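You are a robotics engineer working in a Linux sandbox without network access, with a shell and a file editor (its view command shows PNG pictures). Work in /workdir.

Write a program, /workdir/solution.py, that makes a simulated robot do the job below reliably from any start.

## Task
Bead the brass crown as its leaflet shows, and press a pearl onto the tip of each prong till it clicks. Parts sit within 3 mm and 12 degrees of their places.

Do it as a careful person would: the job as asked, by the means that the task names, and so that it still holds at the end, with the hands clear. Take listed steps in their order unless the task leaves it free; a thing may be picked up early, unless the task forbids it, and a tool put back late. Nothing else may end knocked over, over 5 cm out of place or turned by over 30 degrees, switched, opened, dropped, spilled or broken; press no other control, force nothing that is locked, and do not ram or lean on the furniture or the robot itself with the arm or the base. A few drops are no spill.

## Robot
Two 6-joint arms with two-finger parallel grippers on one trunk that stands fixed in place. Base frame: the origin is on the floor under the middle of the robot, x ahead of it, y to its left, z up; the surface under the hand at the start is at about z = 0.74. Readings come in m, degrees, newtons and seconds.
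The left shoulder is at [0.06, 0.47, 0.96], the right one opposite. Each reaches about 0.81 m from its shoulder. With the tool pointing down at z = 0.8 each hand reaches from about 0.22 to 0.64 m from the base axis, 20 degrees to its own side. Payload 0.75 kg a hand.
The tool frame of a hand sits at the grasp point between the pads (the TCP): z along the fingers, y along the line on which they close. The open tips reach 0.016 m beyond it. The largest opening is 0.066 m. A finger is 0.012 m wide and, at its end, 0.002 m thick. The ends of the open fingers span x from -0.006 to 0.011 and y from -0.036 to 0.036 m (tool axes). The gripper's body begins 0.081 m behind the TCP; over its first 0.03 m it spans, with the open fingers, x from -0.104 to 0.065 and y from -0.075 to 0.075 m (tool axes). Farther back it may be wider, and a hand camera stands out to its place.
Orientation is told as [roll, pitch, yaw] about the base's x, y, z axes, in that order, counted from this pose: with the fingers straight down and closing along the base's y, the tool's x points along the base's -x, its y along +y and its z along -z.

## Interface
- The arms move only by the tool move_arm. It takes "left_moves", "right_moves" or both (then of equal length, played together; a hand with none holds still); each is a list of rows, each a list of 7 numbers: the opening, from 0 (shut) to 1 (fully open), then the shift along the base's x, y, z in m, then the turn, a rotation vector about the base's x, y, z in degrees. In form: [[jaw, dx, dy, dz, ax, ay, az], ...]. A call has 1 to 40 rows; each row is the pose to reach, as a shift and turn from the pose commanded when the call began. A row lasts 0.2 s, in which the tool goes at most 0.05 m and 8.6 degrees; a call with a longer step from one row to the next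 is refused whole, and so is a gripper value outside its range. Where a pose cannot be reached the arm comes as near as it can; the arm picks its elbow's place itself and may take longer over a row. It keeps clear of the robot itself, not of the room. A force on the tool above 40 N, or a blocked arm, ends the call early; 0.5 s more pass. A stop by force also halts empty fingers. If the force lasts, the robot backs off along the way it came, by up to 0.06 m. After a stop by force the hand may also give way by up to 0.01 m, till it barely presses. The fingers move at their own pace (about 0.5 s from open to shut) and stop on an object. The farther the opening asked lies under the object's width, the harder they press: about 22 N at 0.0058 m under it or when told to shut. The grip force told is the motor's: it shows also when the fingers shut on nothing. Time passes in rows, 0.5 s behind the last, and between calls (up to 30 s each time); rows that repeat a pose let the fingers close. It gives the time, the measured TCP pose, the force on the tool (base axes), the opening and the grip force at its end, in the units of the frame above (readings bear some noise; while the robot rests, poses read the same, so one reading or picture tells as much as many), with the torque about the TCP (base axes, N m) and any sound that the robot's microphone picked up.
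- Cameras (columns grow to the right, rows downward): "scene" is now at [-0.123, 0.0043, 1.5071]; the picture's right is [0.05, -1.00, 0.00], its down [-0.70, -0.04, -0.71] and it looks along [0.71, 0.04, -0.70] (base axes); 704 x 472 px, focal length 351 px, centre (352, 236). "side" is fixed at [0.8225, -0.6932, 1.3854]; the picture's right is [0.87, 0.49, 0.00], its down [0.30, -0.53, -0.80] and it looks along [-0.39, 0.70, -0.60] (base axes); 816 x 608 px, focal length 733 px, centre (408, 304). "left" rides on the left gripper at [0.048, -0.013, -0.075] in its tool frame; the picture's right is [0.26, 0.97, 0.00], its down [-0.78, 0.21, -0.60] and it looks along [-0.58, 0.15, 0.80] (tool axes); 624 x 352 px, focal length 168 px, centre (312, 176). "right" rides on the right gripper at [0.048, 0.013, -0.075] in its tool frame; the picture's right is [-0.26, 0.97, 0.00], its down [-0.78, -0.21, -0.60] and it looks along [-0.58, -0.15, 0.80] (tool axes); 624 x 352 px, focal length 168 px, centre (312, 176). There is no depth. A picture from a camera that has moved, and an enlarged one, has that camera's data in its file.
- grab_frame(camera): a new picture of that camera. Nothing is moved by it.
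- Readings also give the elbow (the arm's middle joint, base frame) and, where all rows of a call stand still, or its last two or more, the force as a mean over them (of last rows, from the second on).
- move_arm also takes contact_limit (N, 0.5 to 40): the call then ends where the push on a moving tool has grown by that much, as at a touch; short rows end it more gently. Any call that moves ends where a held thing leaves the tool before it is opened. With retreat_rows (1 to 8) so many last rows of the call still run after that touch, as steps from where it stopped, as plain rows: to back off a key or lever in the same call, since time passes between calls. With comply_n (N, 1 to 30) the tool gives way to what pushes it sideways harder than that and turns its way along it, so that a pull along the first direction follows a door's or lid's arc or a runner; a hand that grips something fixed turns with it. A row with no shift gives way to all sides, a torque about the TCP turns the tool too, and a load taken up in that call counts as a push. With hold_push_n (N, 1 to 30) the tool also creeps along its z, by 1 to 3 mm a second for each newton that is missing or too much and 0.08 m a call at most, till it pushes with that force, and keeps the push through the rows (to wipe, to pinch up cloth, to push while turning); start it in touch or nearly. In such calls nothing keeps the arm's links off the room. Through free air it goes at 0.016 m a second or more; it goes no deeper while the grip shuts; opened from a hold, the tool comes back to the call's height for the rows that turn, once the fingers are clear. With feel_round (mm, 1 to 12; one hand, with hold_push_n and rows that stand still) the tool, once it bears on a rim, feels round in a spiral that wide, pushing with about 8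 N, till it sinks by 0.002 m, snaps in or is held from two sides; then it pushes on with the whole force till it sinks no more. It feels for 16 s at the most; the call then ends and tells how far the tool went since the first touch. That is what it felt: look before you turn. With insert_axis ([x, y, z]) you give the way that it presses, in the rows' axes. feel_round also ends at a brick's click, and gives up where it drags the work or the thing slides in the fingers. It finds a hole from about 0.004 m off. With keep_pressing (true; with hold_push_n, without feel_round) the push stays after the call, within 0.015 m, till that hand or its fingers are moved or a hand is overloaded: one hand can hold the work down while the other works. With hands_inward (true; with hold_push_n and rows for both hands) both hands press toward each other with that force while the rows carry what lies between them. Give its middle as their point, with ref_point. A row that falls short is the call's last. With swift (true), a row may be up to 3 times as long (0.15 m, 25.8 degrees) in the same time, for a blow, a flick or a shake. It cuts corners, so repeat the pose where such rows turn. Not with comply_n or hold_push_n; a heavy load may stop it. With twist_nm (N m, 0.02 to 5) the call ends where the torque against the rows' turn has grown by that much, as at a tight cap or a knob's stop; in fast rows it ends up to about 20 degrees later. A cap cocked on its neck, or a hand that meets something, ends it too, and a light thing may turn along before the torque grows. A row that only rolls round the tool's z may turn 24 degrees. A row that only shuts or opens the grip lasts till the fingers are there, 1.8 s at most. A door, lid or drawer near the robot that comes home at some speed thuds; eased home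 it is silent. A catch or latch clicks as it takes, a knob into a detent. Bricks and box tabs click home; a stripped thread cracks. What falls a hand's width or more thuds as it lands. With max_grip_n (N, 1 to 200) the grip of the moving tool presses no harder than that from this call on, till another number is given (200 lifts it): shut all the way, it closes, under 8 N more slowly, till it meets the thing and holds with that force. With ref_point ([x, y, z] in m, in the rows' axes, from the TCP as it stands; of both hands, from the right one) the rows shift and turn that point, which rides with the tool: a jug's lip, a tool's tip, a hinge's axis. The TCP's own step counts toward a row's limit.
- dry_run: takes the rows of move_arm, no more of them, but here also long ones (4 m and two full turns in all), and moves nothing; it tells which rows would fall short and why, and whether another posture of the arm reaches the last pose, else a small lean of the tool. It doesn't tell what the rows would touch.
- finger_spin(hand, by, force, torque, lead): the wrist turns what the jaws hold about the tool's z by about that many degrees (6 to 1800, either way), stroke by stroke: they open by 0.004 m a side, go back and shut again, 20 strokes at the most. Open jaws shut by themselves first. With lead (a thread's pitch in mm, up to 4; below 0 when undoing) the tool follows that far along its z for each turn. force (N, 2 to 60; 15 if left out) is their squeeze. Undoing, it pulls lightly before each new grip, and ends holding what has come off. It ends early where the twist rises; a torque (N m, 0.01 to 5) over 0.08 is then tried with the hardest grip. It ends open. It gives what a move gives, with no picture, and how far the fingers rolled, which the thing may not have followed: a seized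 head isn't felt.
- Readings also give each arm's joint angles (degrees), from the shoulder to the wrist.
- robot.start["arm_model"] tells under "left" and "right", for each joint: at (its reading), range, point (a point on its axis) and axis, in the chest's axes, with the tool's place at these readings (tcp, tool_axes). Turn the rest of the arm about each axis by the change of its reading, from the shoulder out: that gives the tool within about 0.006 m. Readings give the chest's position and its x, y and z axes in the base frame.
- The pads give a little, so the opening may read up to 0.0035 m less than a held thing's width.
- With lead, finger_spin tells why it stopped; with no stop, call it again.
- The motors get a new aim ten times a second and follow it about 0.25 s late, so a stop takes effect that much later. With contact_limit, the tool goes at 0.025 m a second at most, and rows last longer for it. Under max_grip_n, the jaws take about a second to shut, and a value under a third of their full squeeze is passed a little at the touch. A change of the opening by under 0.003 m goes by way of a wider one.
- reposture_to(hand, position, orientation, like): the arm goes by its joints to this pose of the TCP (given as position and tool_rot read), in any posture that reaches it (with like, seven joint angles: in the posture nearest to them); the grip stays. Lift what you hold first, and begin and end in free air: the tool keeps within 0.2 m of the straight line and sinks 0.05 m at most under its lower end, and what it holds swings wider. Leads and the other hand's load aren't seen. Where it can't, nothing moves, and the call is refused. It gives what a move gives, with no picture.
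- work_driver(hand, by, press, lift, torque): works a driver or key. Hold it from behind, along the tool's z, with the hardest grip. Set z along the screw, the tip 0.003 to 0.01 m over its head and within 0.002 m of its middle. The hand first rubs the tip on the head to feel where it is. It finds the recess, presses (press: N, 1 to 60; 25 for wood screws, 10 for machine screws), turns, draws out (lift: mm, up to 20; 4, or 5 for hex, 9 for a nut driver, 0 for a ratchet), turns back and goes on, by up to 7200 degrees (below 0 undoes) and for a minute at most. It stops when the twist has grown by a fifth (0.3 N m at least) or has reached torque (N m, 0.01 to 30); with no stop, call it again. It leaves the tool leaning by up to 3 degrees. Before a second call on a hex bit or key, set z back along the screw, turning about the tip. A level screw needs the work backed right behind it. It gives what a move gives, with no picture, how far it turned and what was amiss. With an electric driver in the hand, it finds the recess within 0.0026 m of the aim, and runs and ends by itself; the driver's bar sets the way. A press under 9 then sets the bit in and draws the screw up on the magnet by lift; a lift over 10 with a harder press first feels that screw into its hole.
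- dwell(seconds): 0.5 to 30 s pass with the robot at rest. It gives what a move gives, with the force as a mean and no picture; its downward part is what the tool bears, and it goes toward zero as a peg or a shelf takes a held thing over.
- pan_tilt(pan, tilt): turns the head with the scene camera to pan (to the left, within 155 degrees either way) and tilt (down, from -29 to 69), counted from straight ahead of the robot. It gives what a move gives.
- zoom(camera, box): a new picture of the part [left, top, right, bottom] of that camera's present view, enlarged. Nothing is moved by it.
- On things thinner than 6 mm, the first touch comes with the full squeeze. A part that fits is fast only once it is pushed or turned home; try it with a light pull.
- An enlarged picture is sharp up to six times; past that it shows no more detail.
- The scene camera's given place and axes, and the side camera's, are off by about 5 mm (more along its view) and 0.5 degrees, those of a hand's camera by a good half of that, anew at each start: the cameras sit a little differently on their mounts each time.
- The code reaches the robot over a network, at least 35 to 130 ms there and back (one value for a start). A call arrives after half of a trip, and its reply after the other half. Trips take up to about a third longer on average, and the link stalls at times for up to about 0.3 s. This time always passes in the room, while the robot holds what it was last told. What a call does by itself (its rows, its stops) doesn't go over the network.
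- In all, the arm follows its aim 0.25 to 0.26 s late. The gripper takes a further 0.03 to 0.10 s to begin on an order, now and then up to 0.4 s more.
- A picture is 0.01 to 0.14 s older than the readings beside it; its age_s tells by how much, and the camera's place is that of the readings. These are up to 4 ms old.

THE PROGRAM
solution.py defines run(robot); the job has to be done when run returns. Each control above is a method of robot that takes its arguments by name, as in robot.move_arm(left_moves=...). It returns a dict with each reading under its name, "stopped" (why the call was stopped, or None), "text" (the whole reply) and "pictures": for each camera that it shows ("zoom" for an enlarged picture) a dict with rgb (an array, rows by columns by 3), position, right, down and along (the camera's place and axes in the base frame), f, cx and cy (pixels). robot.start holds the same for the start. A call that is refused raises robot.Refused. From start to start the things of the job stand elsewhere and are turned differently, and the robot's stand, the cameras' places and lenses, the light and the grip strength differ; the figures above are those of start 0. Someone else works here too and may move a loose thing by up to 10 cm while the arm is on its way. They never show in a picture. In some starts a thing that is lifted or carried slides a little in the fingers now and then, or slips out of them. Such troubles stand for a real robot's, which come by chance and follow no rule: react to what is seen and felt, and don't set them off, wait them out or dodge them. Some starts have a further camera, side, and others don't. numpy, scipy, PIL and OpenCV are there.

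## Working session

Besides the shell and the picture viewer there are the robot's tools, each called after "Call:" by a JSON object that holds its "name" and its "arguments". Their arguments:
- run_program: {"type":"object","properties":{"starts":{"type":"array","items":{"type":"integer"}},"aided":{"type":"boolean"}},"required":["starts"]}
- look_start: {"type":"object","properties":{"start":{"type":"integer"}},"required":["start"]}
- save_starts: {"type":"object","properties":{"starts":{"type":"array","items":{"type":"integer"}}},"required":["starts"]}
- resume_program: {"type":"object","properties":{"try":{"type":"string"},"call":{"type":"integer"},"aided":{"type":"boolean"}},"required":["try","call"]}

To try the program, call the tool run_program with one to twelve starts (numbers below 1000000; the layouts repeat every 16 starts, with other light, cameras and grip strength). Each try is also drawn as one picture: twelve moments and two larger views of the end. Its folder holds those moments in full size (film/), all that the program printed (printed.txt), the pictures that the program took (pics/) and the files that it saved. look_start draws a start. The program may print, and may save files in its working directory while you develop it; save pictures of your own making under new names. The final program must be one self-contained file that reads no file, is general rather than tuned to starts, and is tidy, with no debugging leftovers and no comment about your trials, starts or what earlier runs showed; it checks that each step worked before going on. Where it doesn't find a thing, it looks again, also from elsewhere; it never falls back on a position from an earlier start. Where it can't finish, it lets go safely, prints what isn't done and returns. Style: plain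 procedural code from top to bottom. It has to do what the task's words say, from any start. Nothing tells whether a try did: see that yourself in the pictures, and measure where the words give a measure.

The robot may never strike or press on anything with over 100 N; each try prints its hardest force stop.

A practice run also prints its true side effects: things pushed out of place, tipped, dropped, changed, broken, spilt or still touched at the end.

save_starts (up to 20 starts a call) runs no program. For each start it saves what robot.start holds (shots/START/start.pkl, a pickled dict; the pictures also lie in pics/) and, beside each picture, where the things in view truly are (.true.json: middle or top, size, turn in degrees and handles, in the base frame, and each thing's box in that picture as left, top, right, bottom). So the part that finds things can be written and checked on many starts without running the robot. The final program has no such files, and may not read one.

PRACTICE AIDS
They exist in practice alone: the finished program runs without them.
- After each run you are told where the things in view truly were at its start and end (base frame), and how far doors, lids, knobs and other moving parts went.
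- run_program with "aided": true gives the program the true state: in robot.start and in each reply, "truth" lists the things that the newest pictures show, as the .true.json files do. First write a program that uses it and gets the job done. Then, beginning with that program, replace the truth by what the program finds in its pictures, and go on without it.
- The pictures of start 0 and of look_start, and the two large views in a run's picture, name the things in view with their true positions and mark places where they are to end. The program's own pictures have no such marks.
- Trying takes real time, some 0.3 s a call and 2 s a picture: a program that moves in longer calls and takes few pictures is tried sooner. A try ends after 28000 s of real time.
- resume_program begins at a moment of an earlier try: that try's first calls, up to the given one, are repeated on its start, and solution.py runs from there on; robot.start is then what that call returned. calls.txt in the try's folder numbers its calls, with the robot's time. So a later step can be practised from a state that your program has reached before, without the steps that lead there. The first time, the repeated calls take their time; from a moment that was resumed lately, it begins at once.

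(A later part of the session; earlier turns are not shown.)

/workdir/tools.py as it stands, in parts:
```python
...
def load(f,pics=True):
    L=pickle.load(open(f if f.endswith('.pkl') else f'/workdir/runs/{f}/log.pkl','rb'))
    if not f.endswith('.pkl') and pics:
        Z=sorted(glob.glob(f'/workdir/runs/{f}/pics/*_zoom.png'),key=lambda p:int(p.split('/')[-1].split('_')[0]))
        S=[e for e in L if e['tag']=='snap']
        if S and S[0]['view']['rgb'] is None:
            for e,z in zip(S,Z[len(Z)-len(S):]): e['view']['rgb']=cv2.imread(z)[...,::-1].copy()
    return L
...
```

```bash
cd /workdir && cat src/p4_survey.py src/p5_plan.py
```

```text
# ---------------------------------------------------------------- surveying the table

def from_above(views, colour, height):
    """How much each millimetre of a level plane over the table looks like a colour."""
    x, y = np.meshgrid(GRID_X, GRID_Y, indexing="ij")
    likeness = np.zeros(x.shape, np.float32)
    for view in views:
        pixels = project(view, np.dstack([x, y, np.full(x.shape, TABLE + height)]))
        shown = np.all((pixels > 0) & (pixels < view["hidden"].shape[::-1]), axis=-1)
        likeness = np.maximum(likeness, sample(view["maps"][colour], pixels) * shown)
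    return likeness


def tray_ring(inset, spacing):
    """Points around a tray, so far inside its outer edge."""
    corners = (TRAY_HALF - inset) * np.array([[1, 1, 0], [-1, 1, 0], [-1, -1, 0], [1, -1, 0], [1, 1, 0]])
    return np.vstack([np.linspace(a, b, int(np.linalg.norm(b - a) / spacing), endpoint=False)
                      for a, b in zip(corners, corners[1:])])


def find_trays(cell, views):
    """The poses of the trays to the left and right of the crown, by their wooden rims."""
    levels = [(cv2.GaussianBlur(from_above(views, "wood", height), (0, 0), 1), tray_ring(inset, 0.008))
              for height, inset in ((0.002, 0.001), (0.011, 0.0015), (0.011, 0.0065))]
    trays = {}
    for name, side in SIDES.items():
        best = np.array([cell["stand"][0], cell["stand"][1] + 0.25 * side, 0])
        for step, counts in ((0.004, (15, 20, 5)), (0.0007, (6, 6, 5))):
            guesses = best + np.array(list(itertools.product(*[range(-n, n + 1) for n in counts]))) * step * [1, 1, 9]
            x, y, yaw = guesses.T[..., None]
            scores = 0
            for wood, ring in levels:
                rows = x + ring[:, 0] * np.cos(yaw) - ring[:, 1] * np.sin(yaw) - GRID_X[0]
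                columns = y + ring[:, 0] * np.sin(yaw) + ring[:, 1] * np.cos(yaw) - GRID_Y[0]
                scores = scores + sample(wood, 1000 * np.dstack([columns, rows]) + 0.5).mean(1) / len(levels)
            best = guesses[scores.argmax()]
        note("trays", best=scores.max())  #dbg
        if scores.max() > 0.45:
            trays[name] = turn(2, best[2]), np.r_[best[:2], TABLE]
    return trays


def floor_at(cell, point):
    """The height of what a part would stand on here."""
    if np.linalg.norm((point - cell["stand"])[:2]) < STAND_RADIUS:
        return TABLE + STAND_HEIGHT
    for axes, middle in cell["trays"].values():
        if np.all(np.abs((point - middle) @ axes)[:2] < TRAY_HALF[:2]):
            return TABLE + TRAY_FLOOR
    return TABLE


def blobs(view, kind):
    """Pixels at which a round patch of a part's colour and size stands out from its ground."""
    height, width = view["hidden"].shape
    size = 1000 * part_radius(kind) * pixels_per_mm(view, onto_level(view, np.array([width, height]) / 2, TABLE))
    likeness = 4 * np.log(view["maps"][kind] + 1) if kind == "pearl" else view["maps"][kind]
    soft = cv2.GaussianBlur(likeness, (0, 0), 0.2 * size)
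    steps = [np.rint(1.6 * size * turn(2, angle)[:2, 0]).astype(int) for angle in np.radians(np.arange(0, 360, 30))]
    around = np.sort([np.roll(soft, step, (0, 1)) for step in steps], axis=0)[-3]
    contrast = cv2.GaussianBlur(likeness, (0, 0), 0.45 * size) - around
    peaks = (contrast == cv2.dilate(contrast, np.ones((15, 15)))) & (contrast > (0.08 if kind == "pearl" else 0.3))
    return np.argwhere(peaks)[np.argsort(-contrast[peaks])][:40, ::-1] + 0.5


def find_parts(cell, views):
    """The loose parts that these pictures of the head show."""
    found = []
    for view, kind in itertools.product(views, PROFILES):
        half = UP * part_height(kind) / 2
        for pixel in blobs(view, kind):
            guess = onto_level(view, pixel, TABLE + 0.003 + half[2])
            if not (0.22 < guess[0] < cell["stand"][0] + 0.165 and abs(guess[1]) < 0.6):
                continue
            level = floor_at(cell, guess) + half[2]
            pose, share = fit_part(view, kind, (np.eye(3), onto_level(view, pixel, level) - half), (3, 1))
            pixel = project(view, pose[1] + half)
            middle = onto_level(view, pixel, level)
            size = np.linalg.norm(middle - view["eye"]) / np.linalg.norm(pose[1] + half - view["eye"])
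            inner = pixel + np.array([[[0, 0], [3, 3], [-3, 3], [3, -3], [-3, -3], [0, 5], [5, 0], [-5, 0]]])
            score = share * np.median(sample(view["maps"]["white" if kind == "pearl" else kind], inner))
            score -= abs(np.log(size))
            if score > (0.5 if kind == "pearl" else 0.37) and not on_crown(cell, view, middle):
                found.append(dict(kind=kind, foot=middle - half, score=score))
    parts = []
    for part in sorted(found, key=lambda part: -part["score"]):
        if all(np.linalg.norm(part["foot"] - other["foot"]) > 0.012 for other in parts):
            parts.append(part)
    return parts


def on_crown(cell, view, point):
    """Whether a point lies on the line of sight to one of the parts that are already threaded."""
    return any(np.linalg.norm(np.cross(foot + UP * part_height(kind) / 2 - point, unit(point - view["eye"]))) < 0.007
               for kind, foot in threaded(cell, cell["crown"]))


def threaded(cell, crown):
    """The kind and the foot of every part on the prongs."""
    return [(kind, seat(crown, prong, stack[:k])) for prong, stack in enumerate(cell["stacks"])
            for k, kind in enumerate(stack)]


def seat(crown, prong, stack):
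    return crown[1] + crown[0] @ (CUPS[prong] + UP * sum(part_height(kind) - 0.0003 for kind in stack))


def prong_tip(crown, prong):
    return crown[1] + crown[0] @ (CUPS[prong] + UP * PRONG_LENGTHS[prong])


def posts(points, radius, top):
    """Obstacles are upright cylinders: rows of x, y, radius and the height of the top."""
    points = np.reshape(points, (-1, 3))
    return np.column_stack([points[:, :2], np.full(len(points), radius), np.broadcast_to(top, len(points))])


def find_furniture(cell, views):
    """The trays, the cloth pouches, the crown's stand and the leaflet behind it, as obstacles."""
    pieces = [posts(cell["stand"], STAND_RADIUS, TABLE + STAND_HEIGHT)]
    for name, (axes, middle) in cell["trays"].items():
        pieces.append(posts(tray_ring(0.004, 0.004) @ axes.T + middle, 0.0042, TABLE + TRAY_RIM))
        pieces.append(posts(np.array(TRAY_PINS[name]) @ axes.T + middle, 0.0005, TABLE + TRAY_FLOOR + 0.004))
    cloth = np.maximum(from_above(views, "teal", 0.003), from_above(views, "purple", 0.003)) > 0.5
    rows, columns = 8 * np.argwhere(cv2.erode(cloth.astype(np.uint8), np.ones((7, 7)))[::8, ::8]).T
    behind = GRID_X[rows] > cell["stand"][0] + 0.09
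    pieces.append(posts(np.c_[GRID_X[rows], GRID_Y[columns], 0 * rows][behind], 0.005, TABLE + 0.025))
    for height, across in itertools.product(np.arange(0.03, 0.25, 0.04), np.arange(-0.26, 0.27, 0.02)):
        pieces.append(posts(cell["stand"] + [0.16 + 0.4 * height, across, 0], 0.015, TABLE + height))
    return np.vstack(pieces)


def survey(cell):
    """With both arms out of the way, map the table from the head."""
    for arm in cell["arms"].values():
        rest(cell, arm)
    views = [snap(cell, "scene", list(itertools.product((0.28, 0.78), (y - 0.2, y + 0.2), [TABLE])), 0)
             for y in (0.38, 0, -0.38)]
    cell["trays"] = find_trays(cell, views)
    cell["furniture"] = find_furniture(cell, views)
    cell["parts"] = find_parts(cell, views)
    say("survey", " ".join(p["kind"][:2] + "%d" % (100 * p["score"]) for p in cell["parts"]))  #dbg
    note("survey", parts=[dict(p) for p in cell["parts"]], trays=cell["trays"], furniture=cell["furniture"], crown=cell["crown"], stand=cell["stand"])  #dbg


# ---------------------------------------------------------------- choosing grips and paths

def obstacles(cell, but_part=None, but_prong=None):
    """All that a hand must keep clear of, without the part or the prong that it works on."""
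    crown = cell["crown"]
    angles = np.radians(np.arange(0, 360, 3))
    band = crown[1] + RING * np.c_[np.cos(angles), np.sin(angles), 0 * angles]
    pieces = [cell["furniture"], posts(band, 0.002, crown[1][2] - 0.003)]
    things = [(part["kind"], part["foot"]) for part in cell["parts"] if part is not but_part]
    for prong, stack in enumerate(cell["stacks"]):
        if prong != but_prong:
            tip = prong_tip(crown, prong)
            pieces += [posts(tip, 0.0012, tip[2]), posts(tip, 0.006, crown[1][2])]
            things += [(kind, seat(crown, prong, stack[:k])) for k, kind in enumerate(stack)]
    for kind, foot in things:
        for width, height in ((1, 0.75), (0.75, 1)):
            pieces.append(posts(foot, width * part_radius(kind), foot[2] + height * part_height(kind)))
    return np.vstack(pieces)


def hand_points(gaps):
    """Points on the edges of a hand, from its toe and in its axes, with the fingers at these gaps."""
    depths = np.array([0, 2, 4, 7, 10, 14, 19, 25, 32, 40, 52, 66, 80]) / 1000
    edges = [np.c_[np.interp(depths, (0, 0.04, 0.08), xs), np.interp(depths, (0, 0.04, 0.08), ys), -depths]
             for xs, ys in FINGER_EDGES]
    finger = np.vstack(edges + [[[-0.003, 0.0015, 0], [-0.0065, 0.0015, 0]]])
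    fingers = [(finger + [0, gap / 2, 0]) * [1, side, 1] for gap in gaps for side in (1, -1)]
    body = [(x, y, z) for x, half, z in BODY_EDGES for y in np.linspace(-half, half, int(half / 0.006) + 1)]
    return np.vstack(fingers + [body])


def clearance(toe, axes, points, walls):
    """The least room that a hand has; its far parts need more, as their place is less sure."""
    placed = toe + points @ axes.T
    doubt = 0.06 * np.linalg.norm(points, axis=1)
    room = np.min((placed[:, 2] - TABLE - doubt)[doubt > 0.004])
    low = placed[:, 2] - doubt < walls[:, 3].max(initial=0) + 0.02
    near = np.all((walls[:, :2] + walls[:, 2:3] + 0.02 > placed[:, :2].min(0))
                  & (walls[:, :2] - walls[:, 2:3] - 0.02 < placed[:, :2].max(0)), axis=1)
    placed, doubt, walls = placed[low], doubt[low], walls[near]
    aside = np.hypot(placed[:, :1] - walls[:, 0], placed[:, 1:2] - walls[:, 1]) - walls[:, 2]
    above = placed[:, 2:] - walls[:, 3]
    gaps = np.hypot(aside.clip(0), above.clip(0)) + np.maximum(aside, above).clip(max=0)
    return min(room, np.min(gaps - doubt[:, None], initial=1))


def grip_offset(kind, heading, tilt):
    """From a part's foot to the toe, so that its waist lies well within the fingertips."""
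    back = (part_height(kind) / 2 - 0.0012) * np.tan(np.radians(45 - tilt))
    return 0.0012 * UP - back * turn(2, np.radians(heading))[:, 0]


def best_grip(arm, kind, foot, tilt, walls, spares, failed=()):
    """The heading and the opening at which a leaning hand has the most room around a part."""
    best = dict(cost=np.inf)
    walls = walls[walls[:, 3] > foot[2] + 0.002] if foot[2] < TABLE + CUP_HEIGHT - 0.01 else walls
    for offset, spare in itertools.product(sorted(range(-80, 81, 8), key=abs), spares):
        heading = bearing(arm, foot) + offset
        cost = (offset / 28)**2 + 350 * (spares[0] - spare)
        cost += sum(12 * np.exp(-((heading - other) / 15)**2) for other in failed)
        if cost >= best["cost"]:
            continue
        axes, toe = leaning(heading, tilt), foot + grip_offset(kind, heading, tilt)
        beyond = 0.012 * unit((foot - shoulder(arm)) * [1, 1, 0])
        if any(posture(arm, toe + beyond + UP * height, axes) is None for height in (0, 0.05)):
            continue
        width = 2 * part_radius(kind)
        points = hand_points((width, width + spare, width + 2 * spare))
        sight = np.linspace(axes.T @ (foot + 0.005 * UP - toe), arm["eye"] - arm["toe"], 20)[2:10]
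        room = clearance(toe, axes, np.vstack([points, sight]), walls)
        cost += 0.5 * max(0, 4.5 - 1000 * room)**2
        if cost < best["cost"]:
            best = dict(cost=cost, arm=arm, heading=heading, tilt=tilt, foot=foot, joints=posture(arm, toe, axes),
                        jaw=(width + 2 * spare) / FULL_GAP)
            best["room"] = room  #dbg
    return best


def cheapest(options):
    return min(options, key=lambda option: option["cost"], default=dict(cost=np.inf))


def pin_under(cell, part):
    """From a part's foot to a tray's pin that it stands on, or None."""
    offsets = [middle + axes @ pin - part["foot"] for name, (axes, middle) in cell["trays"].items() for pin in TRAY_PINS[name]]
    return next((offset for offset in offsets if np.linalg.norm(offset[:2]) < part_radius(part["kind"]) - 0.001), None)


def pick_grips(cell, arm, part, tilts):
    """A part's best grip at each tilt. One that stands on a pin takes a steep hand, which can pry."""
    walls, free = obstacles(cell, but_part=part), pin_under(cell, part) is None
    failed = [heading for place, name, heading in cell["failed"]
              if name == arm["name"] and np.linalg.norm(place - part["foot"]) < 0.008]
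    return [best_grip(arm, part["kind"], part["foot"], tilt, walls, (0.008, 0.005, 0.003), failed)
            if free or tilt <= 16 else dict(cost=np.inf) for tilt in tilts]


def free_spots(walls, near):
    """Places on the bare table in front of the crown, the nearest first."""
    spots = [np.array([x, y, TABLE]) for x in np.arange(0.31, 0.46, 0.035) for y in np.arange(-0.35, 0.36, 0.035)]
    spots = [spot for spot in spots if np.min(np.linalg.norm(walls[:, :2] - spot[:2], axis=1) - walls[:, 2]) > 0.035]
    return sorted(spots, key=lambda spot: np.linalg.norm(spot - near))


def plan_relay(cell, part, taker):
    """How to move a part to a free spot from which an arm can take it to the crown."""
    kind, walls, options = part["kind"], obstacles(cell, but_part=part), []
    for giver in cell["arms"].values():
        grips = [dict(grip, cost=grip["cost"] + ((grip["tilt"] - 30) / 12)**2)
                 for grip in pick_grips(cell, giver, part, TABLE_TILTS) if grip["cost"] < np.inf]
        take = cheapest(grips)
        if take["cost"] == np.inf:
            continue
        for spot in free_spots(walls, part["foot"]):
            cost = take["cost"] + 6 * np.linalg.norm(spot - part["foot"])
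            if cost < cheapest(options)["cost"]:
                leave = best_grip(giver, kind, spot, take["tilt"], walls, (0.005,))
                retake = best_grip(taker, kind, spot, CROWN_TILTS[1], walls, (0.008,))
                options.append(dict(cost=cost + leave["cost"] + retake["cost"], part=part, take=take, leave=leave))
    return cheapest(options)


def lacking(cell, kind):
    """How many parts of a kind are still to go onto the crown."""
    return sum(list(step.values()).count(kind) for step in STEPS) - sum(stack.count(kind) for stack in cell["stacks"])


def plan_next(cell, wanted):
    """The easiest next move toward filling these prongs: straight onto one, or to a free spot."""
    direct, takers, takes = [], {}, {}
    parts = [part for kind in sorted(set(wanted.values()))
             for part in [part for part in cell["parts"] if part["kind"] == kind][:lacking(cell, kind)]]
    for (prong, kind), arm in itertools.product(wanted.items(), cell["arms"].values()):
        if arm["side"] * (prong - 3) > 0:
            continue
        goal = seat(cell["crown"], prong, cell["stacks"][prong]) + UP * LAST_SLIDE * (kind != "pearl")
        walls = obstacles(cell, but_prong=prong)
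        leaves = [best_grip(arm, kind, goal, tilt, walls, (0.004, 0.002)) for tilt in CROWN_TILTS]
        if cheapest(leaves)["cost"] < takers.get(prong, (np.inf,))[0]:
            takers[prong] = cheapest(leaves)["cost"], arm
        for index, part in enumerate(parts):
            if part["kind"] != kind or cheapest(leaves)["cost"] == np.inf:
                continue
            if (index, arm["name"]) not in takes:
                takes[index, arm["name"]] = pick_grips(cell, arm, part, CROWN_TILTS)
            for take, leave, tilt in zip(takes[index, arm["name"]], leaves, CROWN_TILTS):
                cost = take["cost"] + leave["cost"] + ((tilt - 38) / 6)**2
                order = 2 * (arm is not cell["busy"]) - 4 * arm["side"] * part["foot"][1] - 0.5 * (prong == 3)
                direct.append(dict(cost=cost + order, effort=cost, part=part, take=take, leave=leave, prong=prong))
    easy = cheapest(option for option in direct if option["effort"] < 7)
    if easy["cost"] < np.inf:
        return easy
    relays = []
    for part in parts:
        needy = [takers[prong] for prong in takers if wanted[prong] == part["kind"]]
        if needy and part.get("relayed", 0) < 2:
            effort, taker = min(needy, key=lambda need: need[0])
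            relay = plan_relay(cell, part, taker)
            relays.append(dict(relay, cost=relay["cost"] + effort + 4))
    return cheapest([dict(option, cost=option["effort"]) for option in direct] + relays)


def clear_path(cell, arm, goal, jaw):
    """Postures that lead to a goal over a path that is no higher than it needs to be."""
    ends = arm["now"], goal
    heights = [hand_pose(arm, end)[0][2] for end in ends]
    points, walls = hand_points((arm["gap"], FULL_GAP * (jaw or 0))), obstacles(cell)
    for height in np.arange(TABLE + 0.04, TABLE + 0.15, 0.01):
        start, end = (shifted(arm, joints, UP * max(0, height - z)) for joints, z in zip(ends, heights))
        if all(clearance(*hand_pose(arm, joints), points, walls) > 0.014 for joints in stretch(arm, start, end, 0.012)):
            break
    note("travel", height=height)  #dbg
    return [start] * int(height > heights[0]) + [end] + [goal] * int(height > heights[1])


def travel(cell, arm, goal, jaw=None):
    """Go to a posture with the other arm out of the way. A move that ends early is taken up once more."""
    for other in cell["arms"].values():
        if other is not arm and other is cell["busy"]:
            rest(cell, other)
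    cell["busy"] = arm
    return any(move(cell, arm, clear_path(cell, arm, goal, jaw), jaw) for _ in range(2))


def rest(cell, arm):
    if arm is cell["busy"]:
        travel(cell, arm, rest_posture(arm))
        cell["busy"] = None
```

```bash
cd /workdir && cat src/p6_job.py src/dev.py build.py
```

```text
# ---------------------------------------------------------------- picking up and setting down

def locate(view, kind, foot, reach):
    """The foot of an upright part near this place in a hand's picture, or None."""
    pose, _ = slide(view, part_outline, kind, (np.eye(3), foot), reach)
    pose, share = fit_part(view, kind, pose)
    inner = project(view, pose[1] + 0.6 * part_body(kind) + 0.2 * part_height(kind) * UP)
    likeness = sample(view["maps"]["white" if kind == "pearl" else kind], inner[None]).mean()
    note("locate", kind=kind, guess=foot, foot=pose[1], share=share, likeness=likeness)  #dbg
    return pose[1] if share > 0.25 and likeness > 0.4 else None


def expected_error(cell, arm, place):
    """How far from the head's map this hand will find a place, going by the places it has seen."""
    places, errors = np.array([(cell["stand"], np.zeros(3))] + arm["errors"]).transpose(1, 0, 2)
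    weights = 1 / (np.sum((places - place)**2, axis=1) + 0.05**2)**2
    return weights @ errors / weights.sum()


def holding(arm, kind):
    return arm["jaw"] == 0 and abs(arm["gap"] - 2 * part_radius(kind) + 0.001) < 0.004


def reach_for(cell, part, grip):
    """Lead the open fingers around a part by sight. Gives its foot as the hand sees it, or None."""
    arm, kind = grip["arm"], part["kind"]
    offset = grip_offset(kind, grip["heading"], grip["tilt"])
    foot = part["foot"] + expected_error(cell, arm, part["foot"])
    travel(cell, arm, shifted(arm, grip["joints"], foot - part["foot"] + 0.033 * UP), grip["jaw"])
    for reach in (0.022, 0.008, 0.008, 0.008, 0.008):
        view = snap(cell, arm["name"], foot + UP * part_height(kind) / 2, reach + part_radius(kind) + 0.004)
        hide_hand(view, arm)
        foot = locate(view, kind, foot, reach)
        if foot is None:
            return None
        error = foot + offset - toe_of(arm)
        say("see", kind, hand_directions(arm) @ error)  #dbg
        if error[2] > -0.008:
            settle(cell, arm, foot + offset, hand_directions(arm), (0.001, 0.0005, 0.0009), tries=4)
            left = hand_directions(arm) @ (foot + offset - toe_of(arm))
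            say("before grip", left)  #dbg
            return foot if np.all(np.abs(left) < (0.0022, 0.0012, 0.0025)) else None
        if np.linalg.norm(error[:2]) > 0.003:
            move(cell, arm, [shifted(arm, arm["now"], error + 0.024 * UP)], pace=0.012)
        else:
            glide(cell, arm, error + 0.002 * UP, 0.005)
    return None


def pick_up(cell, part, grip):
    """Take a part. Gives where its foot lies from the toe, in the hand's axes, or None."""
    arm = grip["arm"]
    foot = reach_for(cell, part, grip)
    if foot is not None:
        arm["errors"].append((part["foot"], foot - part["foot"]))
        set_jaw(cell, arm, 0, rows=4)
        toe, axes = hand_pose(arm, arm["now"])
        say("gap", arm["gap"])  #dbg
        if holding(arm, part["kind"]) and glide(cell, arm, 0.016 * UP, 0.005):
            cell["parts"] = [other for other in cell["parts"] if other is not part]
            snap(cell, arm["name"], toe_of(arm) + 0.006 * UP, 0.016); note("closeup", held=axes.T @ (foot - toe))  #dbg
            return axes.T @ (foot - toe) * [1, 0, 1]
        set_jaw(cell, arm, grip["jaw"])
    cell["failed"].append((part["foot"], arm["name"], grip["heading"]))
    return None


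def let_go(cell, arm, jaw):
    """Open the fingers a little and draw them back the way they point."""
    set_jaw(cell, arm, jaw, rows=4)
    move(cell, arm, [shifted(arm, arm["now"], 0.01 * UP - 0.02 * hand_pose(arm, arm["now"])[1][:, 2])], pace=0.008)


def set_down(cell, part, grip):
    """Lower the held part till the table stops it, and let it go there."""
    arm = grip["arm"]
    travel(cell, arm, shifted(arm, grip["joints"], expected_error(cell, arm, grip["foot"]) + 0.012 * UP))
    for _ in range(8):
        height = toe_of(arm)[2]
        if not holding(arm, part["kind"]):
            return False
        glide(cell, arm, -0.006 * UP, 0.002)
        say("lowered", toe_of(arm)[2] - height)  #dbg
        if height - toe_of(arm)[2] < 0.002:
            break
    let_go(cell, arm, grip["jaw"])
    cell["parts"].insert(0, dict(part, foot=grip["foot"], relayed=part.get("relayed", 0) + 1))
    return True


def put_aside(cell, part, grip):
    """Set the held part down on the nearest free spot that the hand reaches at its tilt."""
    walls = obstacles(cell)
    grips = [best_grip(grip["arm"], part["kind"], spot, grip["tilt"], walls, (0.005,))
             for spot in free_spots(walls, grip["foot"])[:20]]
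    set_down(cell, part, cheapest(grips))


# ---------------------------------------------------------------- threading

def hide_threaded(cell, view, crown):
    for kind, foot in threaded(cell, crown):
        hide(view, 1.1 * part_body(kind) + foot)


def sight_prong(cell, arm, load):
    """From one picture, update where the part lies in the hand and where the crown stands."""
    if not holding(arm, load["kind"]):
        return False
    kind, crown = load["kind"], load["crown"]
    toe, axes = hand_pose(arm, arm["now"])
    cups = crown[1] + CUPS[np.abs(np.arange(7) - np.clip(load["prong"], 2, 4)) <= 2] @ crown[0].T
    lens = camera(cell, arm["name"])
    cups = cups[(cups - lens["eye"]) @ lens["axes"][:, 2] > 0.06]
    view = snap(cell, arm["name"], np.vstack([cups - 0.01 * UP, toe]), 0.018)
    (_, foot), share = fit_part(view, kind, (np.eye(3), toe + axes @ load["held"]), (3, 1, 0.3), sizes=(0,))
    note("track", foot=foot, share=share, shift=axes.T @ (foot - toe) - load["held"])  #dbg
    hide_hand(view, arm)
    hide(view, part_body(kind) + foot)
    hide_threaded(cell, view, crown)
    crown = find_crown(view, crown, 0.012)
    if share < 0.28 or crown is None:
        say("NO SIGHT", share, crown is None)  #dbg
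        return False
    load.update(held=axes.T @ (foot - toe), crown=crown)
    return True


def from_tip(arm, load):
    """How far the held part's foot is ahead of its prong's tip, beside it and above it."""
    toe, axes = hand_pose(arm, arm["now"])
    return hand_directions(arm) @ (toe + axes @ load["held"] - prong_tip(load["crown"], load["prong"]))


def line_up(cell, arm, load, ahead):
    """Bring the held part over its prong's tip by sight, so far ahead of it."""
    for _ in range(6):
        if not sight_prong(cell, arm, load):
            return False
        say("over", from_tip(arm, load), "held", load["held"])  #dbg
        error, directions = np.array([ahead, 0, 0.003]) - from_tip(arm, load), hand_directions(arm)
        settled = settle(cell, arm, toe_of(arm) + error @ directions, directions, (0.0005, 0.0005, 0.0012))
        if settled and np.linalg.norm(error) < 0.0025:
            say("aligned", from_tip(arm, load))  #dbg
            return True
    return False


def clicked(cell):
    return "snap" in cell["heard"] or "click" in cell["heard"]


def lower_onto_tip(cell, arm, load):
    """Lower the held part gently. Tells whether the prong's tip is then inside it."""
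    for depth in (0.004 if load["kind"] == "pearl" else 0.005, 0.006):
        glide(cell, arm, -UP * (from_tip(arm, load)[2] + depth), 0.002)
        if clicked(cell):
            say("clicked on the way")  #dbg
            return True
        if not sight_prong(cell, arm, load):
            return False
        offset = from_tip(arm, load)
        say("lowered", offset, "held", load["held"])  #dbg
        if offset[2] > -0.0018 or np.linalg.norm(offset[:2]) > 0.003:
            return False
        if offset[2] < -0.0034:
            return True
    return False


def start_on_prong(cell, arm, load):
    """Get the prong's tip into the held part. After a miss, aim a little nearer or farther."""
    for ahead in (0, -0.001, 0.001, -0.002, 0.002):
        if not line_up(cell, arm, load, ahead):
            break
        if lower_onto_tip(cell, arm, load):
            return True
        glide(cell, arm, UP * (0.006 - from_tip(arm, load)[2]), 0.003)
    glide(cell, arm, 0.012 * UP, 0.003)
    return False


def held_middle(arm, kind, held):
    toe, axes = hand_pose(arm, arm["now"])
    return toe + axes @ held + UP * part_height(kind) / 2


def press_home(cell, arm, load):
    """Lean on the held pearl till it clicks. Swaying the hand straightens one that sits askew."""
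    step = np.array([0, 0.2, 0, 0, 0, 0])
    for direction, angle in ((None, 0), (None, 0), (1, 8), (0, 6), (1, 14)):
        if clicked(cell):
            break
        if direction is None:
            play(cell, arm, [arm["aim"] + step * k for k in (1, 2, 2)])
        else:
            sway(cell, arm, held_middle(arm, "pearl", load["held"]), hand_directions(arm)[direction], angle, 5)
        say("pressed", direction, angle, cell["heard"].strip(), cell["reply"][arm["name"] + "_force"])  #dbg
    set_jaw(cell, arm, 0, rows=2)
    return clicked(cell)


def comes_off(cell, arm, load):
    """Pull lightly at a pearl that gave no click. One that holds to its prong is lowered again."""
    glide(cell, arm, 0.007 * UP, 0.002)
    loose = sight_prong(cell, arm, load) and from_tip(arm, load)[2] > -0.0055
    say("NO CLICK", loose, from_tip(arm, load), load["held"])  #dbg
    glide(cell, arm, (0.014 if loose else -0.005) * UP, 0.002)
    return loose


def thread(cell, kind, grip, held, prong):
    """Put the held part onto a prong: a bead down to its seat, a pearl till it clicks."""
    arm, tip = grip["arm"], prong_tip(cell["crown"], prong)
    load = dict(kind=kind, held=held, prong=prong, crown=cell["crown"])
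    travel(cell, arm, shifted(arm, grip["joints"], tip + 0.012 * UP - grip["foot"]))
    cell["heard"] = ""
    if not start_on_prong(cell, arm, load):
        return False
    if kind != "pearl":
        glide(cell, arm, UP * min(grip["foot"][2] - tip[2] - from_tip(arm, load)[2], -0.003), 0.003)
    elif not press_home(cell, arm, load):
        if comes_off(cell, arm, load):
            return False
        cell["unclicked"].append(prong)
    let_go(cell, arm, grip["jaw"])
    cell["stacks"][prong].append(kind)
    return True


# ---------------------------------------------------------------- the job

def get_ready(cell):
    """Calibrate the cameras and the hands against the crown. Each gets several views to do it from."""
    for arm in cell["arms"].values():
        found = any(calibrate_fingers(cell, arm, tilt) for tilt in (15, 25, 5, 35))
        move(cell, arm, [rest_posture(arm)])
        if not found:
            return False
    if not any(calibrate_head(cell, tilt) for tilt in (48, 42, 54)):
        return False
    survey(cell)
    return all(any(calibrate_hand(cell, cell["arms"][name], tilt) for tilt in (38, 46, 32))
               for name in ("right", "left"))


def inspect_crown(cell):
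    """Find the crown anew from the head. Gives the prongs whose top part isn't seen on them."""
    for arm in cell["arms"].values():
        rest(cell, arm)
    for reach in (0.012, 0.12):
        view = snap(cell, "scene", cell["crown"][1], 0.08 + reach)
        hide_threaded(cell, view, cell["crown"])
        seen = find_crown(view, cell["crown"], reach)
        if seen is not None:
            break
    else:
        return [prong for prong, stack in enumerate(cell["stacks"]) if stack]
    cell["crown"] = turn(2, np.arctan2(seen[0][1, 0], seen[0][0, 0])), onto_level(
        view, project(view, seen[1]), TABLE + CUP_HEIGHT)
    bare = []
    for prong, stack in enumerate(cell["stacks"]):
        for kind in stack[-1:]:
            spots = seat(seen, prong, stack[:-1]) + 0.4 * part_body(kind) + 0.3 * part_height(kind) * UP
            likeness = sample(view["maps"]["white" if kind == "pearl" else kind], project(view, spots)[None]).mean()
            note("inspect", prong=prong, kind=kind, likeness=likeness)  #dbg
            if likeness < 0.3:
                say("NOT SEEN", prong, kind, likeness)  #dbg
                bare.append(prong)
    return bare


def take_stock(cell):
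    """Look over the crown and the table. A part that lies about instead of on its prong is wanted again."""
    bare = inspect_crown(cell)
    survey(cell)
    cell["unseen"] = []
    for prong in bare:
        kind = cell["stacks"][prong][-1]
        if sum(part["kind"] == kind for part in cell["parts"]) > lacking(cell, kind):
            cell["stacks"][prong].pop()
        else:
            cell["unseen"].append(prong)


def carry_out(cell, plan):
    """One part from where it lies to a prong or a free spot. Tells whether all went well."""
    part, arm = plan["part"], plan["take"]["arm"]
    say("PLAN", arm["name"], part["kind"], part["foot"], plan.get("prong", plan["leave"]["foot"]), "tilt", plan["take"]["tilt"], "room", plan["take"]["room"], plan["leave"]["room"])  #dbg
    note("plan", plan={k: ({a: b for a, b in v.items() if a != "arm"} if isinstance(v, dict) else v) for k, v in plan.items()}, hand=arm["name"])  #dbg
    held = pick_up(cell, part, plan["take"])
    if held is None:
        return False
    if "prong" not in plan:
        return set_down(cell, part, plan["leave"])
    if thread(cell, part["kind"], plan["leave"], held, plan["prong"]):
        return True
    if holding(arm, part["kind"]):
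        put_aside(cell, part, plan["leave"])
    return False


def open_places(cell, number):
    """What the leaflet's step with this number still wants, by prong."""
    return {prong: kind for prong, kind in STEPS[number].items()
            if len(cell["stacks"][prong]) < sum(prong in step for step in STEPS[:number + 1])}


def follow_leaflet(cell):
    """Work through the steps in their order, taking stock after each step and after each setback."""
    setbacks = 0
    while setbacks <= 12:
        number = next((number for number in range(len(STEPS)) if open_places(cell, number)), None)
        if number is None:
            return
        plan = plan_next(cell, open_places(cell, number))
        went_well = plan["cost"] < np.inf and carry_out(cell, plan)
        setbacks += not went_well
        if not went_well: say("SETBACK", setbacks, plan["cost"])  #dbg
        if not went_well or not open_places(cell, number):
            take_stock(cell)


def run(robot):
    cell = dict(robot=robot, arms={name: new_arm(robot.start, name) for name in SIDES},
                stacks=[[] for _ in CUPS], busy=None, heard="", failed=[], unseen=[], unclicked=[])
    take_readings(cell, robot.start)
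    if get_ready(cell):
        follow_leaflet(cell)
    for arm in cell["arms"].values():
        rest(cell, arm)
    undone = [f"no {kind} on prong {prong + 1}" for number in range(len(STEPS))
              for prong, kind in open_places(cell, number).items()]
    undone += [f"the top part isn't seen on prong {prong + 1}" for prong in cell["unseen"]]
    undone += [f"the pearl on prong {prong + 1} hasn't clicked" for prong in cell["unclicked"]]
    print("Not done: " + "; ".join(undone) if undone else "The crown is beaded and every pearl is pressed home.")
import pickle as _pk, time as _tm, traceback as _tb
_LOG = []
def note(tag, **kw): _LOG.append(dict(tag=tag, **kw))
_N = [0]
def say(*a):
    def f(x):
        if isinstance(x, np.ndarray): return '[' + ' '.join('%.1f' % (1000 * v) for v in x) + ']'
        if isinstance(x, (float, np.floating)): return '%.4f' % x
        return str(x)
    s = '%4d ' % _N[0] + ' '.join(map(f, a)); note('say', text=s)
    with open('say.txt', 'a') as h: h.write(s + '\n')
    if a[0] in ('SETBACK', 'NOT SEEN', 'NO CLICK', 'NO SIGHT'): print(s)
class _W:
    def __init__(s, r): s._r = r; s.start = r.start; s.Refused = r.Refused; s.n = 0; s.truth = r.start.get('truth')
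    def __getattr__(s, k):
        f = getattr(s._r, k)
        def g(**kw):
            t = _tm.time(); r = f(**kw); s.n += 1; _N[0] = s.n
            if r.get('truth') is not None: s.truth = r['truth']
            d = {a: b for a, b in r.items() if a != 'pictures'}
            d['pictures'] = {a: {x: y for x, y in b.items() if x != 'rgb'} for a, b in (r.get('pictures') or {}).items()}
            _LOG.append(dict(tag='call', n=s.n, name=k, kw=kw, r=d, wall=_tm.time() - t))
            return r
        return g
_run = run
def run(robot):
    np.set_printoptions(suppress=True, precision=4, linewidth=200)
    t = _tm.time()
    try: _run(_W(robot))
    except Exception: print(_tb.format_exc())
    finally: _pk.dump(_LOG, open('log.pkl', 'wb')); print('wall %.0f cpu %.0f' % (_tm.time() - t, _tm.process_time()))
import sys,glob
# usage: build.py dev|final [extra body]
mode=sys.argv[1]
s=''.join(open(f).read() for f in sorted(glob.glob('/workdir/src/p*.py')))
if mode=='final':
    s=''.join(l for l in s.splitlines(True) if '#dbg' not in l)
    s=s.rstrip('\n')+'\n'
else:
    for f in sys.argv[2:]: s+='\n'+open(f).read()
    if mode=='dev': s+='\n'+open('/workdir/src/dev.py').read()
    else: s+='\ndef note(*a,**k): pass\ndef say(*a): pass\n'
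open('/workdir/'+('lib.py' if mode=='lib' else 'solution.py'),'w').write(s)
```

```bash
cd /workdir && python3 build.py final && cp solution.py sol_safe.py && cp -r src src_v3 && cat expcommon.py && cat expK.py && cat expI.py && cat tools.py && cat t16.py && cat t17.py && cat t27.py && ls runs | tail -40
```

```text
import pickle, glob
STIFFNESS = np.array([43, 265, 227, 10.4, 37, 10.4])
def pushing(arm, joints, force):
    return np.degrees(np.degrees(chain(arm, joints)[2][:3]).T @ force / STIFFNESS)

def tell(cell, tag, arm, toe, name="red"):
    t = [t for t in cell["robot"].truth or [] if t["name"].startswith(name)]
    t = min(t, key=lambda t: np.linalg.norm(np.array(t["centre"]) - toe), default={})
    say(tag, toe_of(arm) - toe, "gap", arm["gap"], t.get("centre"), "tilt", t.get("tilt"), "yaw", t.get("yaw"), t.get("foot_top_z"), cell.get("F"))

def look(cell, arm, scene=False):
    cell["F"] = cell["reply"].get(arm["name"] + "_force")
    snap(cell, arm["name"], toe_of(arm), 0.035)
    if scene: snap(cell, "scene", cell["trays"]["left"][1], 0.13)

def restore(robot, start):
    cell = pickle.load(open(sorted(glob.glob(f"/workdir/runs/*_start{start}/cell.pkl"))[0], "rb"))
    cell["robot"] = robot
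    return cell

def fresh(robot):
    cell = dict(robot=robot, arms={name: new_arm(robot.start, name) for name in SIDES},
                stacks=[[] for _ in CUPS], busy=None, heard="", failed=[], unseen=[], unclicked=[])
    take_readings(cell, robot.start)
    assert get_ready(cell)
    pickle.dump({k: v for k, v in cell.items() if k not in ("robot", "reply")}, open("cell.pkl", "wb"))
    say("ready")
    return cell
def run(robot):
    global grip_offset
    cell = fresh(robot) if START is None else restore(robot, START)
    part = min((p for p in cell["parts"] if p["kind"] == "red"), key=lambda p: -p["foot"][2])
    pins = [middle + axes @ pin - part["foot"] for name, (axes, middle) in cell["trays"].items() for pin in TRAY_PINS[name]]
    pin = min(pins, key=np.linalg.norm) * [1, 1, 0]
    arm = cell["arms"]["left"]
    def grip_offset(kind, heading, tilt): return 0.0097 * UP + leaning(heading, tilt) @ np.array([GX, 0, GZ])
    b = bearing(arm, part["foot"])
    heading = b + (np.degrees(np.arctan2(pin[1], pin[0])) - b) % 180 - 90
    easy = np.cross(UP, unit(pin))
    angles = [s[1] for s in SCRIPT if s[0] == "roll"] + [0]
    for tilt in range(4, 40, 2):
        grip = dict(arm=arm, heading=heading, tilt=tilt, foot=part["foot"], jaw=0.5, joints=posture(arm, part["foot"] + grip_offset(0, heading, tilt), leaning(heading, tilt)))
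        if all(posture(arm, part["foot"] + [0.01, -0.005, 0], spin(np.radians(a) * easy) @ leaning(heading, tilt)) is not None for a in (min(angles), max(angles))): break
    say("pin", pin, part["kind"], part["foot"], grip["tilt"], grip["heading"])
    foot = reach_for(cell, part, grip)
    set_jaw(cell, arm, 0, rows=4)
    toe, axes = hand_pose(arm, arm["now"])
    st = dict(held=axes.T @ (foot + 0.0097 * UP - toe) * [1, 0, 1], angle=0, bead=0)
    def report(tag):
        r = cell["reply"]
        T, A = hand_pose(arm, arm["now"])
        view = snap(cell, arm["name"], T + A @ st["held"], 0.022)
        R = spin(np.radians(st["bead"]) * easy)
        (_, f), share = fit_part(view, "red", (R, T + A @ st["held"] - 0.0097 * R[:, 2]), (4, 1.5, 0.6, 0.25))
        st["held"] = A.T @ (f + 0.0097 * R[:, 2] - T)
        t = min([t for t in robot.truth if t["name"].startswith("red")], key=lambda t: np.linalg.norm(np.array(t["centre"]) - toe))
        low = min((T + A @ [0, s * (arm["gap"] / 2 + 0.0015), 0])[2] for s in (1, -1)) - foot[2]
        say(tag, "tilt", t["tilt"], t["centre"], "yaw %d" % t["yaw"], "held", st["held"], "%.2f" % share, "gap %.1f low %.1f" % (1000 * arm["gap"], 1000 * low), "Fz %.1f" % r["left_force"][2], "T %.2f" % (np.array(r["left_torque"]) @ easy))
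    report("grip")
    for s in SCRIPT:
        T, A = hand_pose(arm, arm["now"])
        centre = T + A @ st["held"]
        R = spin(np.radians(st["bead"]) * easy)
        if s[0] == "roll":
            pivot = centre + R @ (s[3] * unit(pin) - 0.0077 * UP) if arm["jaw"] == 0 else centre
            path = [posture(arm, pivot + r @ (T - pivot), r @ A) for r in [spin(np.radians(x) * easy) for x in np.linspace(0, s[1] - st["angle"], int(abs(s[1] - st["angle"]) / 3) + 2)]]
            play(cell, arm, [q + lead(arm, q, np.sign(q - p) * (np.abs(q - p) > 0.02)) + pushing(arm, q, -s[2] * UP) for p, q in zip(path, path[1:])])
            if arm["jaw"] == 0: st["bead"] += s[1] - st["angle"]
            st["angle"] = s[1]
        elif s[0] == "open":
            set_jaw(cell, arm, 0.40, rows=3)
        elif s[0] == "regrip":
            settle(cell, arm, centre + A @ np.array([s[1], 0, s[2]]), hand_directions(arm), (0.001, 0.001, 0.001), tries=4)
            T, A = hand_pose(arm, arm["now"]); st["held"] = A.T @ (centre - T)
            set_jaw(cell, arm, 0, rows=4)
        elif s[0] == "lift":
            glide(cell, arm, s[1] * UP, 0.003)
        report(" ".join(map(str, s[:2])))
        if arm["gap"] < 0.01: return
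    snap(cell, "left", toe_of(arm), 0.09)
def run(robot):
    global grip_offset
    cell = fresh(robot) if START is None else restore(robot, START)
    part = next(p for p in cell["parts"] if p["kind"] in ("red", "green", "blue") and pin_under(cell, p) is not None)
    pin = pin_under(cell, part) * [1, 1, 0]
    arm = cell["arms"]["left"]
    def grip_offset(kind, heading, tilt): return 0.0097 * UP + leaning(heading, tilt) @ np.array([GX, 0, GZ])
    b = bearing(arm, part["foot"])
    heading = b + (np.degrees(np.arctan2(pin[1], pin[0])) - b) % 180 - 90
    easy = np.cross(UP, unit(pin))
    for tilt in range(4, 40, 2):
        grip = dict(arm=arm, heading=heading, tilt=tilt, foot=part["foot"], jaw=0.5, joints=posture(arm, part["foot"] + grip_offset(0, heading, tilt), leaning(heading, tilt)))
        if all(posture(arm, part["foot"] + [0.01, -0.005, 0], spin(np.radians(a) * easy) @ leaning(heading, tilt)) is not None for a in (min(ANGLES), max(ANGLES))): break
    say("pin", pin, part["kind"], part["foot"], grip["tilt"], grip["heading"])
    foot = reach_for(cell, part, grip)
    set_jaw(cell, arm, 0, rows=4)
    toe, axes = hand_pose(arm, arm["now"])
    pivot = foot + PIVOT * unit(pin)
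    held = axes.T @ (foot + 0.0097 * UP - toe) * [1, 0, 1]
    def at(angle):
        r = spin(np.radians(angle) * easy)
        return posture(arm, pivot + LIFT * UP + r @ (toe - pivot), r @ axes)
    def roll(a, b):
        path = [at(x) for x in np.linspace(a, b, int(abs(b - a) / 2) + 2)]
        return [q + lead(arm, q, np.sign(q - p) * (np.abs(q - p) > 0.02)) + pushing(arm, q, -PRESS * UP) for p, q in zip(path, path[1:])]
    def track(held):
        t, a = hand_pose(arm, arm["now"])
        view = snap(cell, arm["name"], t, 0.022)
        (_, f), share = fit_part(view, "red", (np.eye(3), t + a @ held - 0.0097 * UP), (3, 1, 0.3), sizes=(0,))
        return a.T @ (f + 0.0097 * UP - t), share
    first, share = track(held)
    now = first
    tell(cell, "grip", arm, toe)
    for a, b in zip([0] + ANGLES, ANGLES):
        play(cell, arm, roll(a, b))
        r = cell["reply"]
        now, share = track(now)
        t = min([t for t in robot.truth if t["name"].startswith("red")], key=lambda t: np.linalg.norm(np.array(t["centre"]) - toe))
        T, A = hand_pose(arm, arm["now"])
        low = min((T + A @ [0, s * (arm["gap"] / 2 + 0.0015), 0])[2] for s in (1, -1)) - foot[2]
        say("roll", r["left_grip_force"], b, "%.0f" % np.degrees(spin_between(axes, A) @ easy), "tilt", t["tilt"], t["centre"], "drift", now - first, "%.2f" % share, "gap %.1f low %.1f" % (1000 * arm["gap"], 1000 * low), "Fz", r["left_force"][2], "T %.2f" % (np.array(r["left_torque"]) @ easy))
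        if arm["gap"] < 0.01: return
    glide(cell, arm, 0.016 * UP, 0.004)
    snap(cell, "left", toe_of(arm), 0.09)
    tell(cell, "lift", arm, toe)
from lib import *
import pickle,json
from mont import mont
np.set_printoptions(suppress=True,precision=4,linewidth=200)
import glob
class _V(dict):
    pass
def load(f,pics=True):
    L=pickle.load(open(f if f.endswith('.pkl') else f'/workdir/runs/{f}/log.pkl','rb'))
    if not f.endswith('.pkl') and pics:
        Z=sorted(glob.glob(f'/workdir/runs/{f}/pics/*_zoom.png'),key=lambda p:int(p.split('/')[-1].split('_')[0]))
        S=[e for e in L if e['tag']=='snap']
        if S and S[0]['view']['rgb'] is None:
            for e,z in zip(S,Z[len(Z)-len(S):]): e['view']['rgb']=cv2.imread(z)[...,::-1].copy()
    return L
def old(p): return prepared(dict(rgb=p['rgb'],f=p['f'],centre=np.array([p['cx'],p['cy']]),eye=np.array(p['position']),axes=picture_axes(p)))
def draw(view,im=None,k=2):
    if im is None: im=cv2.resize(view['rgb'][...,::-1],None,fx=k,fy=k,interpolation=cv2.INTER_CUBIC)
    d=view.pop('fit',None)
    if d:
        for p in d['pixels']:
            if np.abs(p).max()<5000: cv2.circle(im,tuple((p*k).astype(int)),1,(255,0,0),-1)
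        for p,g in zip(d['edges'],d['good']): cv2.circle(im,tuple((p*k).astype(int)),1,(255,0,255) if g else (0,0,0),-1)
    return im
A=['008_start0']+[f'009_start{k}' for k in range(1,9)]+[f'010_start{k}' for k in range(9,16)]
def snaps(L): return [e for e in L if e['tag']=='snap']
def mkarm(n): return dict(name=n,side=SIDES[n],toe=TOE,twist=np.eye(3),eye=np.array([.048,-.013*SIDES[n],-.075]),errors=[])
def cells():
    out=[]
    for f in ('cells0.pkl','cells1.pkl'):
        for k,c in load(f):
            c.update(failed=[],arms={n:mkarm(n) for n in SIDES},busy=None,stacks=[[] for _ in range(7)]);c.setdefault('crown',(np.eye(3),c['stand']))
            out.append((int(k.split('start')[1]),c))
    return sorted(out,key=lambda x:x[0])
# truth trace of one kind over a call range
from tools import *
import sys
L=load(sys.argv[1]);a,b=int(sys.argv[2]),int(sys.argv[3]);kinds=sys.argv[4].split(',') if len(sys.argv)>4 else [];n=0
last={}
for e in L:
    if e['tag']=='call': n=e['n']
    if not a<=n<=b: continue
    if e['tag']=='call':
        r=e['r'];h=[k[:-6] for k in e['kw'] if k.endswith('_moves')] or [e['kw'].get('camera') or e['kw'].get('hand')];h=h[0]
        s='%d %s %s t%.1f'%(n,e['name'][:4],h,r.get('time',0))
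        if h in SIDES and h+'_position' in r: s+=' rows%d p%s F%s g%.1f'%(len(e['kw'].get(h+'_moves',[])),np.round(np.array(r[h+'_position'])*1000,1),r[h+'_force'],1000*r[h+'_finger_gap'])
        print(s,r.get('stopped') or '',r.get('heard') or '')
        for i,t in enumerate(r.get('truth') or []):
            if t['name'].split()[0] in kinds:
                k=(t['name'],tuple(t['centre']),t['tilt'])
                if k not in last: print('       ',t['name'].split()[0],t['centre'],'tilt',t['tilt'])
                last[k]=1
    if e['tag']=='say': print('   >>',e['text'][5:110])
    if e['tag']=='travel': print('   travel',e['height'])
    if e['tag']=='crownfit': print('   crown',None if e['pose'] is None else e['pose'][1],round(e['share'],2),e['seen'])
    if e['tag']=='locate': print('   locate share %.2f like %.2f'%(e['share'],e['likeness']),e['foot'],((e['foot']-e['guess'])*1000).round(1))
# montage of the snaps with given call numbers
from tools import *
import sys
L=load(sys.argv[1]);want=[int(a) for a in sys.argv[2:]];ims=[]
for e in snaps(L):
    if e['n'] in want:
        im=np.ascontiguousarray(e['view']['rgb'][...,::-1]);im=cv2.resize(im,(640,int(640*im.shape[0]/im.shape[1])),interpolation=cv2.INTER_AREA)
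        im=np.pad(im,((0,max(0,430-im.shape[0])),(0,0),(0,0)))[:430] if any(x['name']=='scene' for x in snaps(L) if x['n'] in want) else im
        cv2.putText(im,str(e['n']),(5,20),0,.7,(0,0,255),2);ims.append(im)
ims+=[0*ims[0]]*(len(ims)%2)
cv2.imwrite('/workdir/pics/m.png',np.vstack([np.hstack(ims[k:k+2]) for k in range(0,len(ims),2)]))
from tools import *
import sys
for r in sys.argv[1:]:
    L=load(r,False);out=[];n=0;T=None
    H=[(e['n'],e['r']['heard']) for e in L if e['tag']=='call' and e['r'].get('heard')]
    for i,e in enumerate(L):
        if e['tag']=='plan': P=e['plan'];first=True;tl=[]
        if e['tag']=='crownfit' and e['pose'] is not None: cr=e['pose']
        if e['tag']=='call' and e['r'].get('truth'):
            T=e['r']['truth'];n=e['n']
            for h in SIDES:
                if h+'_moves' in e['kw']: p=np.array(e['r'][h+'_position'])
        if e['tag']=='say' and e['text'].split()[1] in('gap','aligned','lowered','see') and P['part']['kind']=='pearl':
            t=min([t for t in T if t['name']=='pearl'],key=lambda t:np.linalg.norm(np.array(t['centre'])-p),default=None)
            if t: tl.append(e['text'].split()[1][0]+str(t['tilt']))
        if e['tag']=='say' and e['text'].split()[1] in('pressed','clicked') and first:
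            first=False;out.append('%d:p%d t%d/%s %s'%(n,P['prong'],P['take']['tilt'],''.join(tl[-4:]),'OK' if 'snap' in e['text'] or 'clicked' in e['text'] else 'NO'))
    print(r[-2:],' | '.join(out));print('    heard',[h for h in H if h[1]!='snap'],[h[0] for h in H],'end tilts',[(t['centre'][2],t['tilt']) for t in T if t['name']=='pearl'])
015_start10
015_start15
015_start5
016_start17
016_start18
016_start19
016_start20
016_start22
016_start23
016_start24
016_start25
016_start27
016_start28
016_start29
016_start31
017_start0
017_start10
017_start5
018_start5
019_start5
020_start0
021_start10
022_start0
023_start10
024_start0
025_start5
026_start0
027_start0
028_start0
029_start0
030_start0
031_start0
032_start0
033_start0
034_start16
034_start21
034_start26
034_start32
035_start0
036_start0
```

View /workdir/start0/pics/000_scene.png

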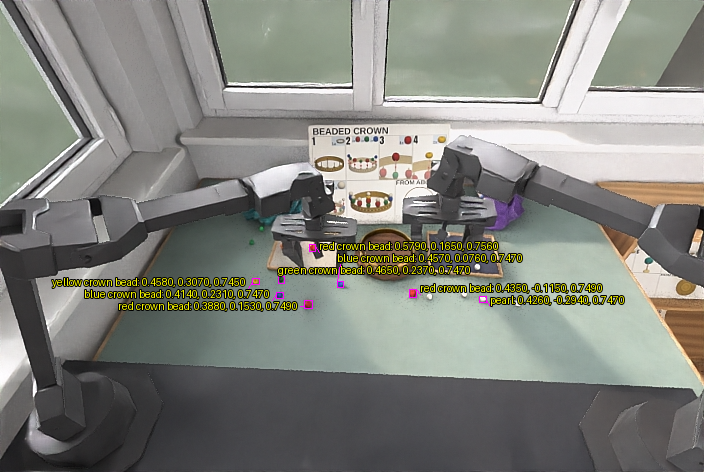

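```bash
cd /workdir && ls shots | head -50; python3 - <<'E'
import json,glob
for s in (0,5,10,15):
    f=glob.glob(f'shots/{s}/**/*scene*.true.json',recursive=True)
    if not f: print(s,'none');continue
    T=json.load(open(f[0]))
    T=T if isinstance(T,list) else T.get('things',T)
    print(s)
    for t in T:
        if t['name'].startswith('red') or 'tray' in t['name']: print('  ',{k:v for k,v in t.items() if k!='box'})
E
```

```text
0
1
10
11
12
13
14
15
2
3
4
5
6
7
8
9
0
   {'name': 'red crown bead', 'centre': [0.388, 0.153, 0.749], 'size': [0.019, 0.018, 0.019], 'yaw': 123.0, 'tilt': 0, 'foot_top_z': [0.74, 0.759]}
   {'name': 'red crown bead', 'centre': [0.435, -0.115, 0.749], 'size': [0.019, 0.018, 0.019], 'yaw': -16.0, 'tilt': 0, 'foot_top_z': [0.74, 0.759]}
   {'name': 'red crown bead', 'centre': [0.579, 0.165, 0.756], 'size': [0.019, 0.018, 0.019], 'yaw': 46.0, 'tilt': 0, 'foot_top_z': [0.746, 0.765]}
5
   {'name': 'red crown bead', 'centre': [0.339, 0.136, 0.749], 'size': [0.019, 0.018, 0.019], 'yaw': -117.0, 'tilt': 0, 'foot_top_z': [0.74, 0.759]}
   {'name': 'red crown bead', 'centre': [0.526, 0.256, 0.756], 'size': [0.019, 0.018, 0.019], 'yaw': 54.0, 'tilt': 0, 'foot_top_z': [0.747, 0.766]}
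   {'name': 'red crown bead', 'centre': [0.599, 0.338, 0.749], 'size': [0.019, 0.018, 0.019], 'yaw': 74.0, 'tilt': 0, 'foot_top_z': [0.74, 0.759]}
10
   {'name': 'red crown bead', 'centre': [0.415, 0.012, 0.749], 'size': [0.019, 0.018, 0.019], 'yaw': -14.0, 'tilt': 0, 'foot_top_z': [0.74, 0.759]}
   {'name': 'red crown bead', 'centre': [0.619, 0.272, 0.756], 'size': [0.019, 0.018, 0.019], 'yaw': -94.0, 'tilt': 2, 'foot_top_z': [0.746, 0.766]}
   {'name': 'red crown bead', 'centre': [0.635, 0.449, 0.749], 'size': [0.019, 0.018, 0.019], 'yaw': -78.0, 'tilt': 0, 'foot_top_z': [0.74, 0.759]}
15
   {'name': 'red crown bead', 'centre': [0.392, 0.193, 0.749], 'size': [0.019, 0.018, 0.019], 'yaw': -83.0, 'tilt': 0, 'foot_top_z': [0.74, 0.759]}
   {'name': 'red crown bead', 'centre': [0.446, 0.353, 0.749], 'size': [0.019, 0.018, 0.019], 'yaw': 90.0, 'tilt': 0, 'foot_top_z': [0.74, 0.759]}
   {'name': 'red crown bead', 'centre': [0.436, 0.252, 0.749], 'size': [0.019, 0.018, 0.019], 'yaw': 82.0, 'tilt': 0, 'foot_top_z': [0.74, 0.759]}
```

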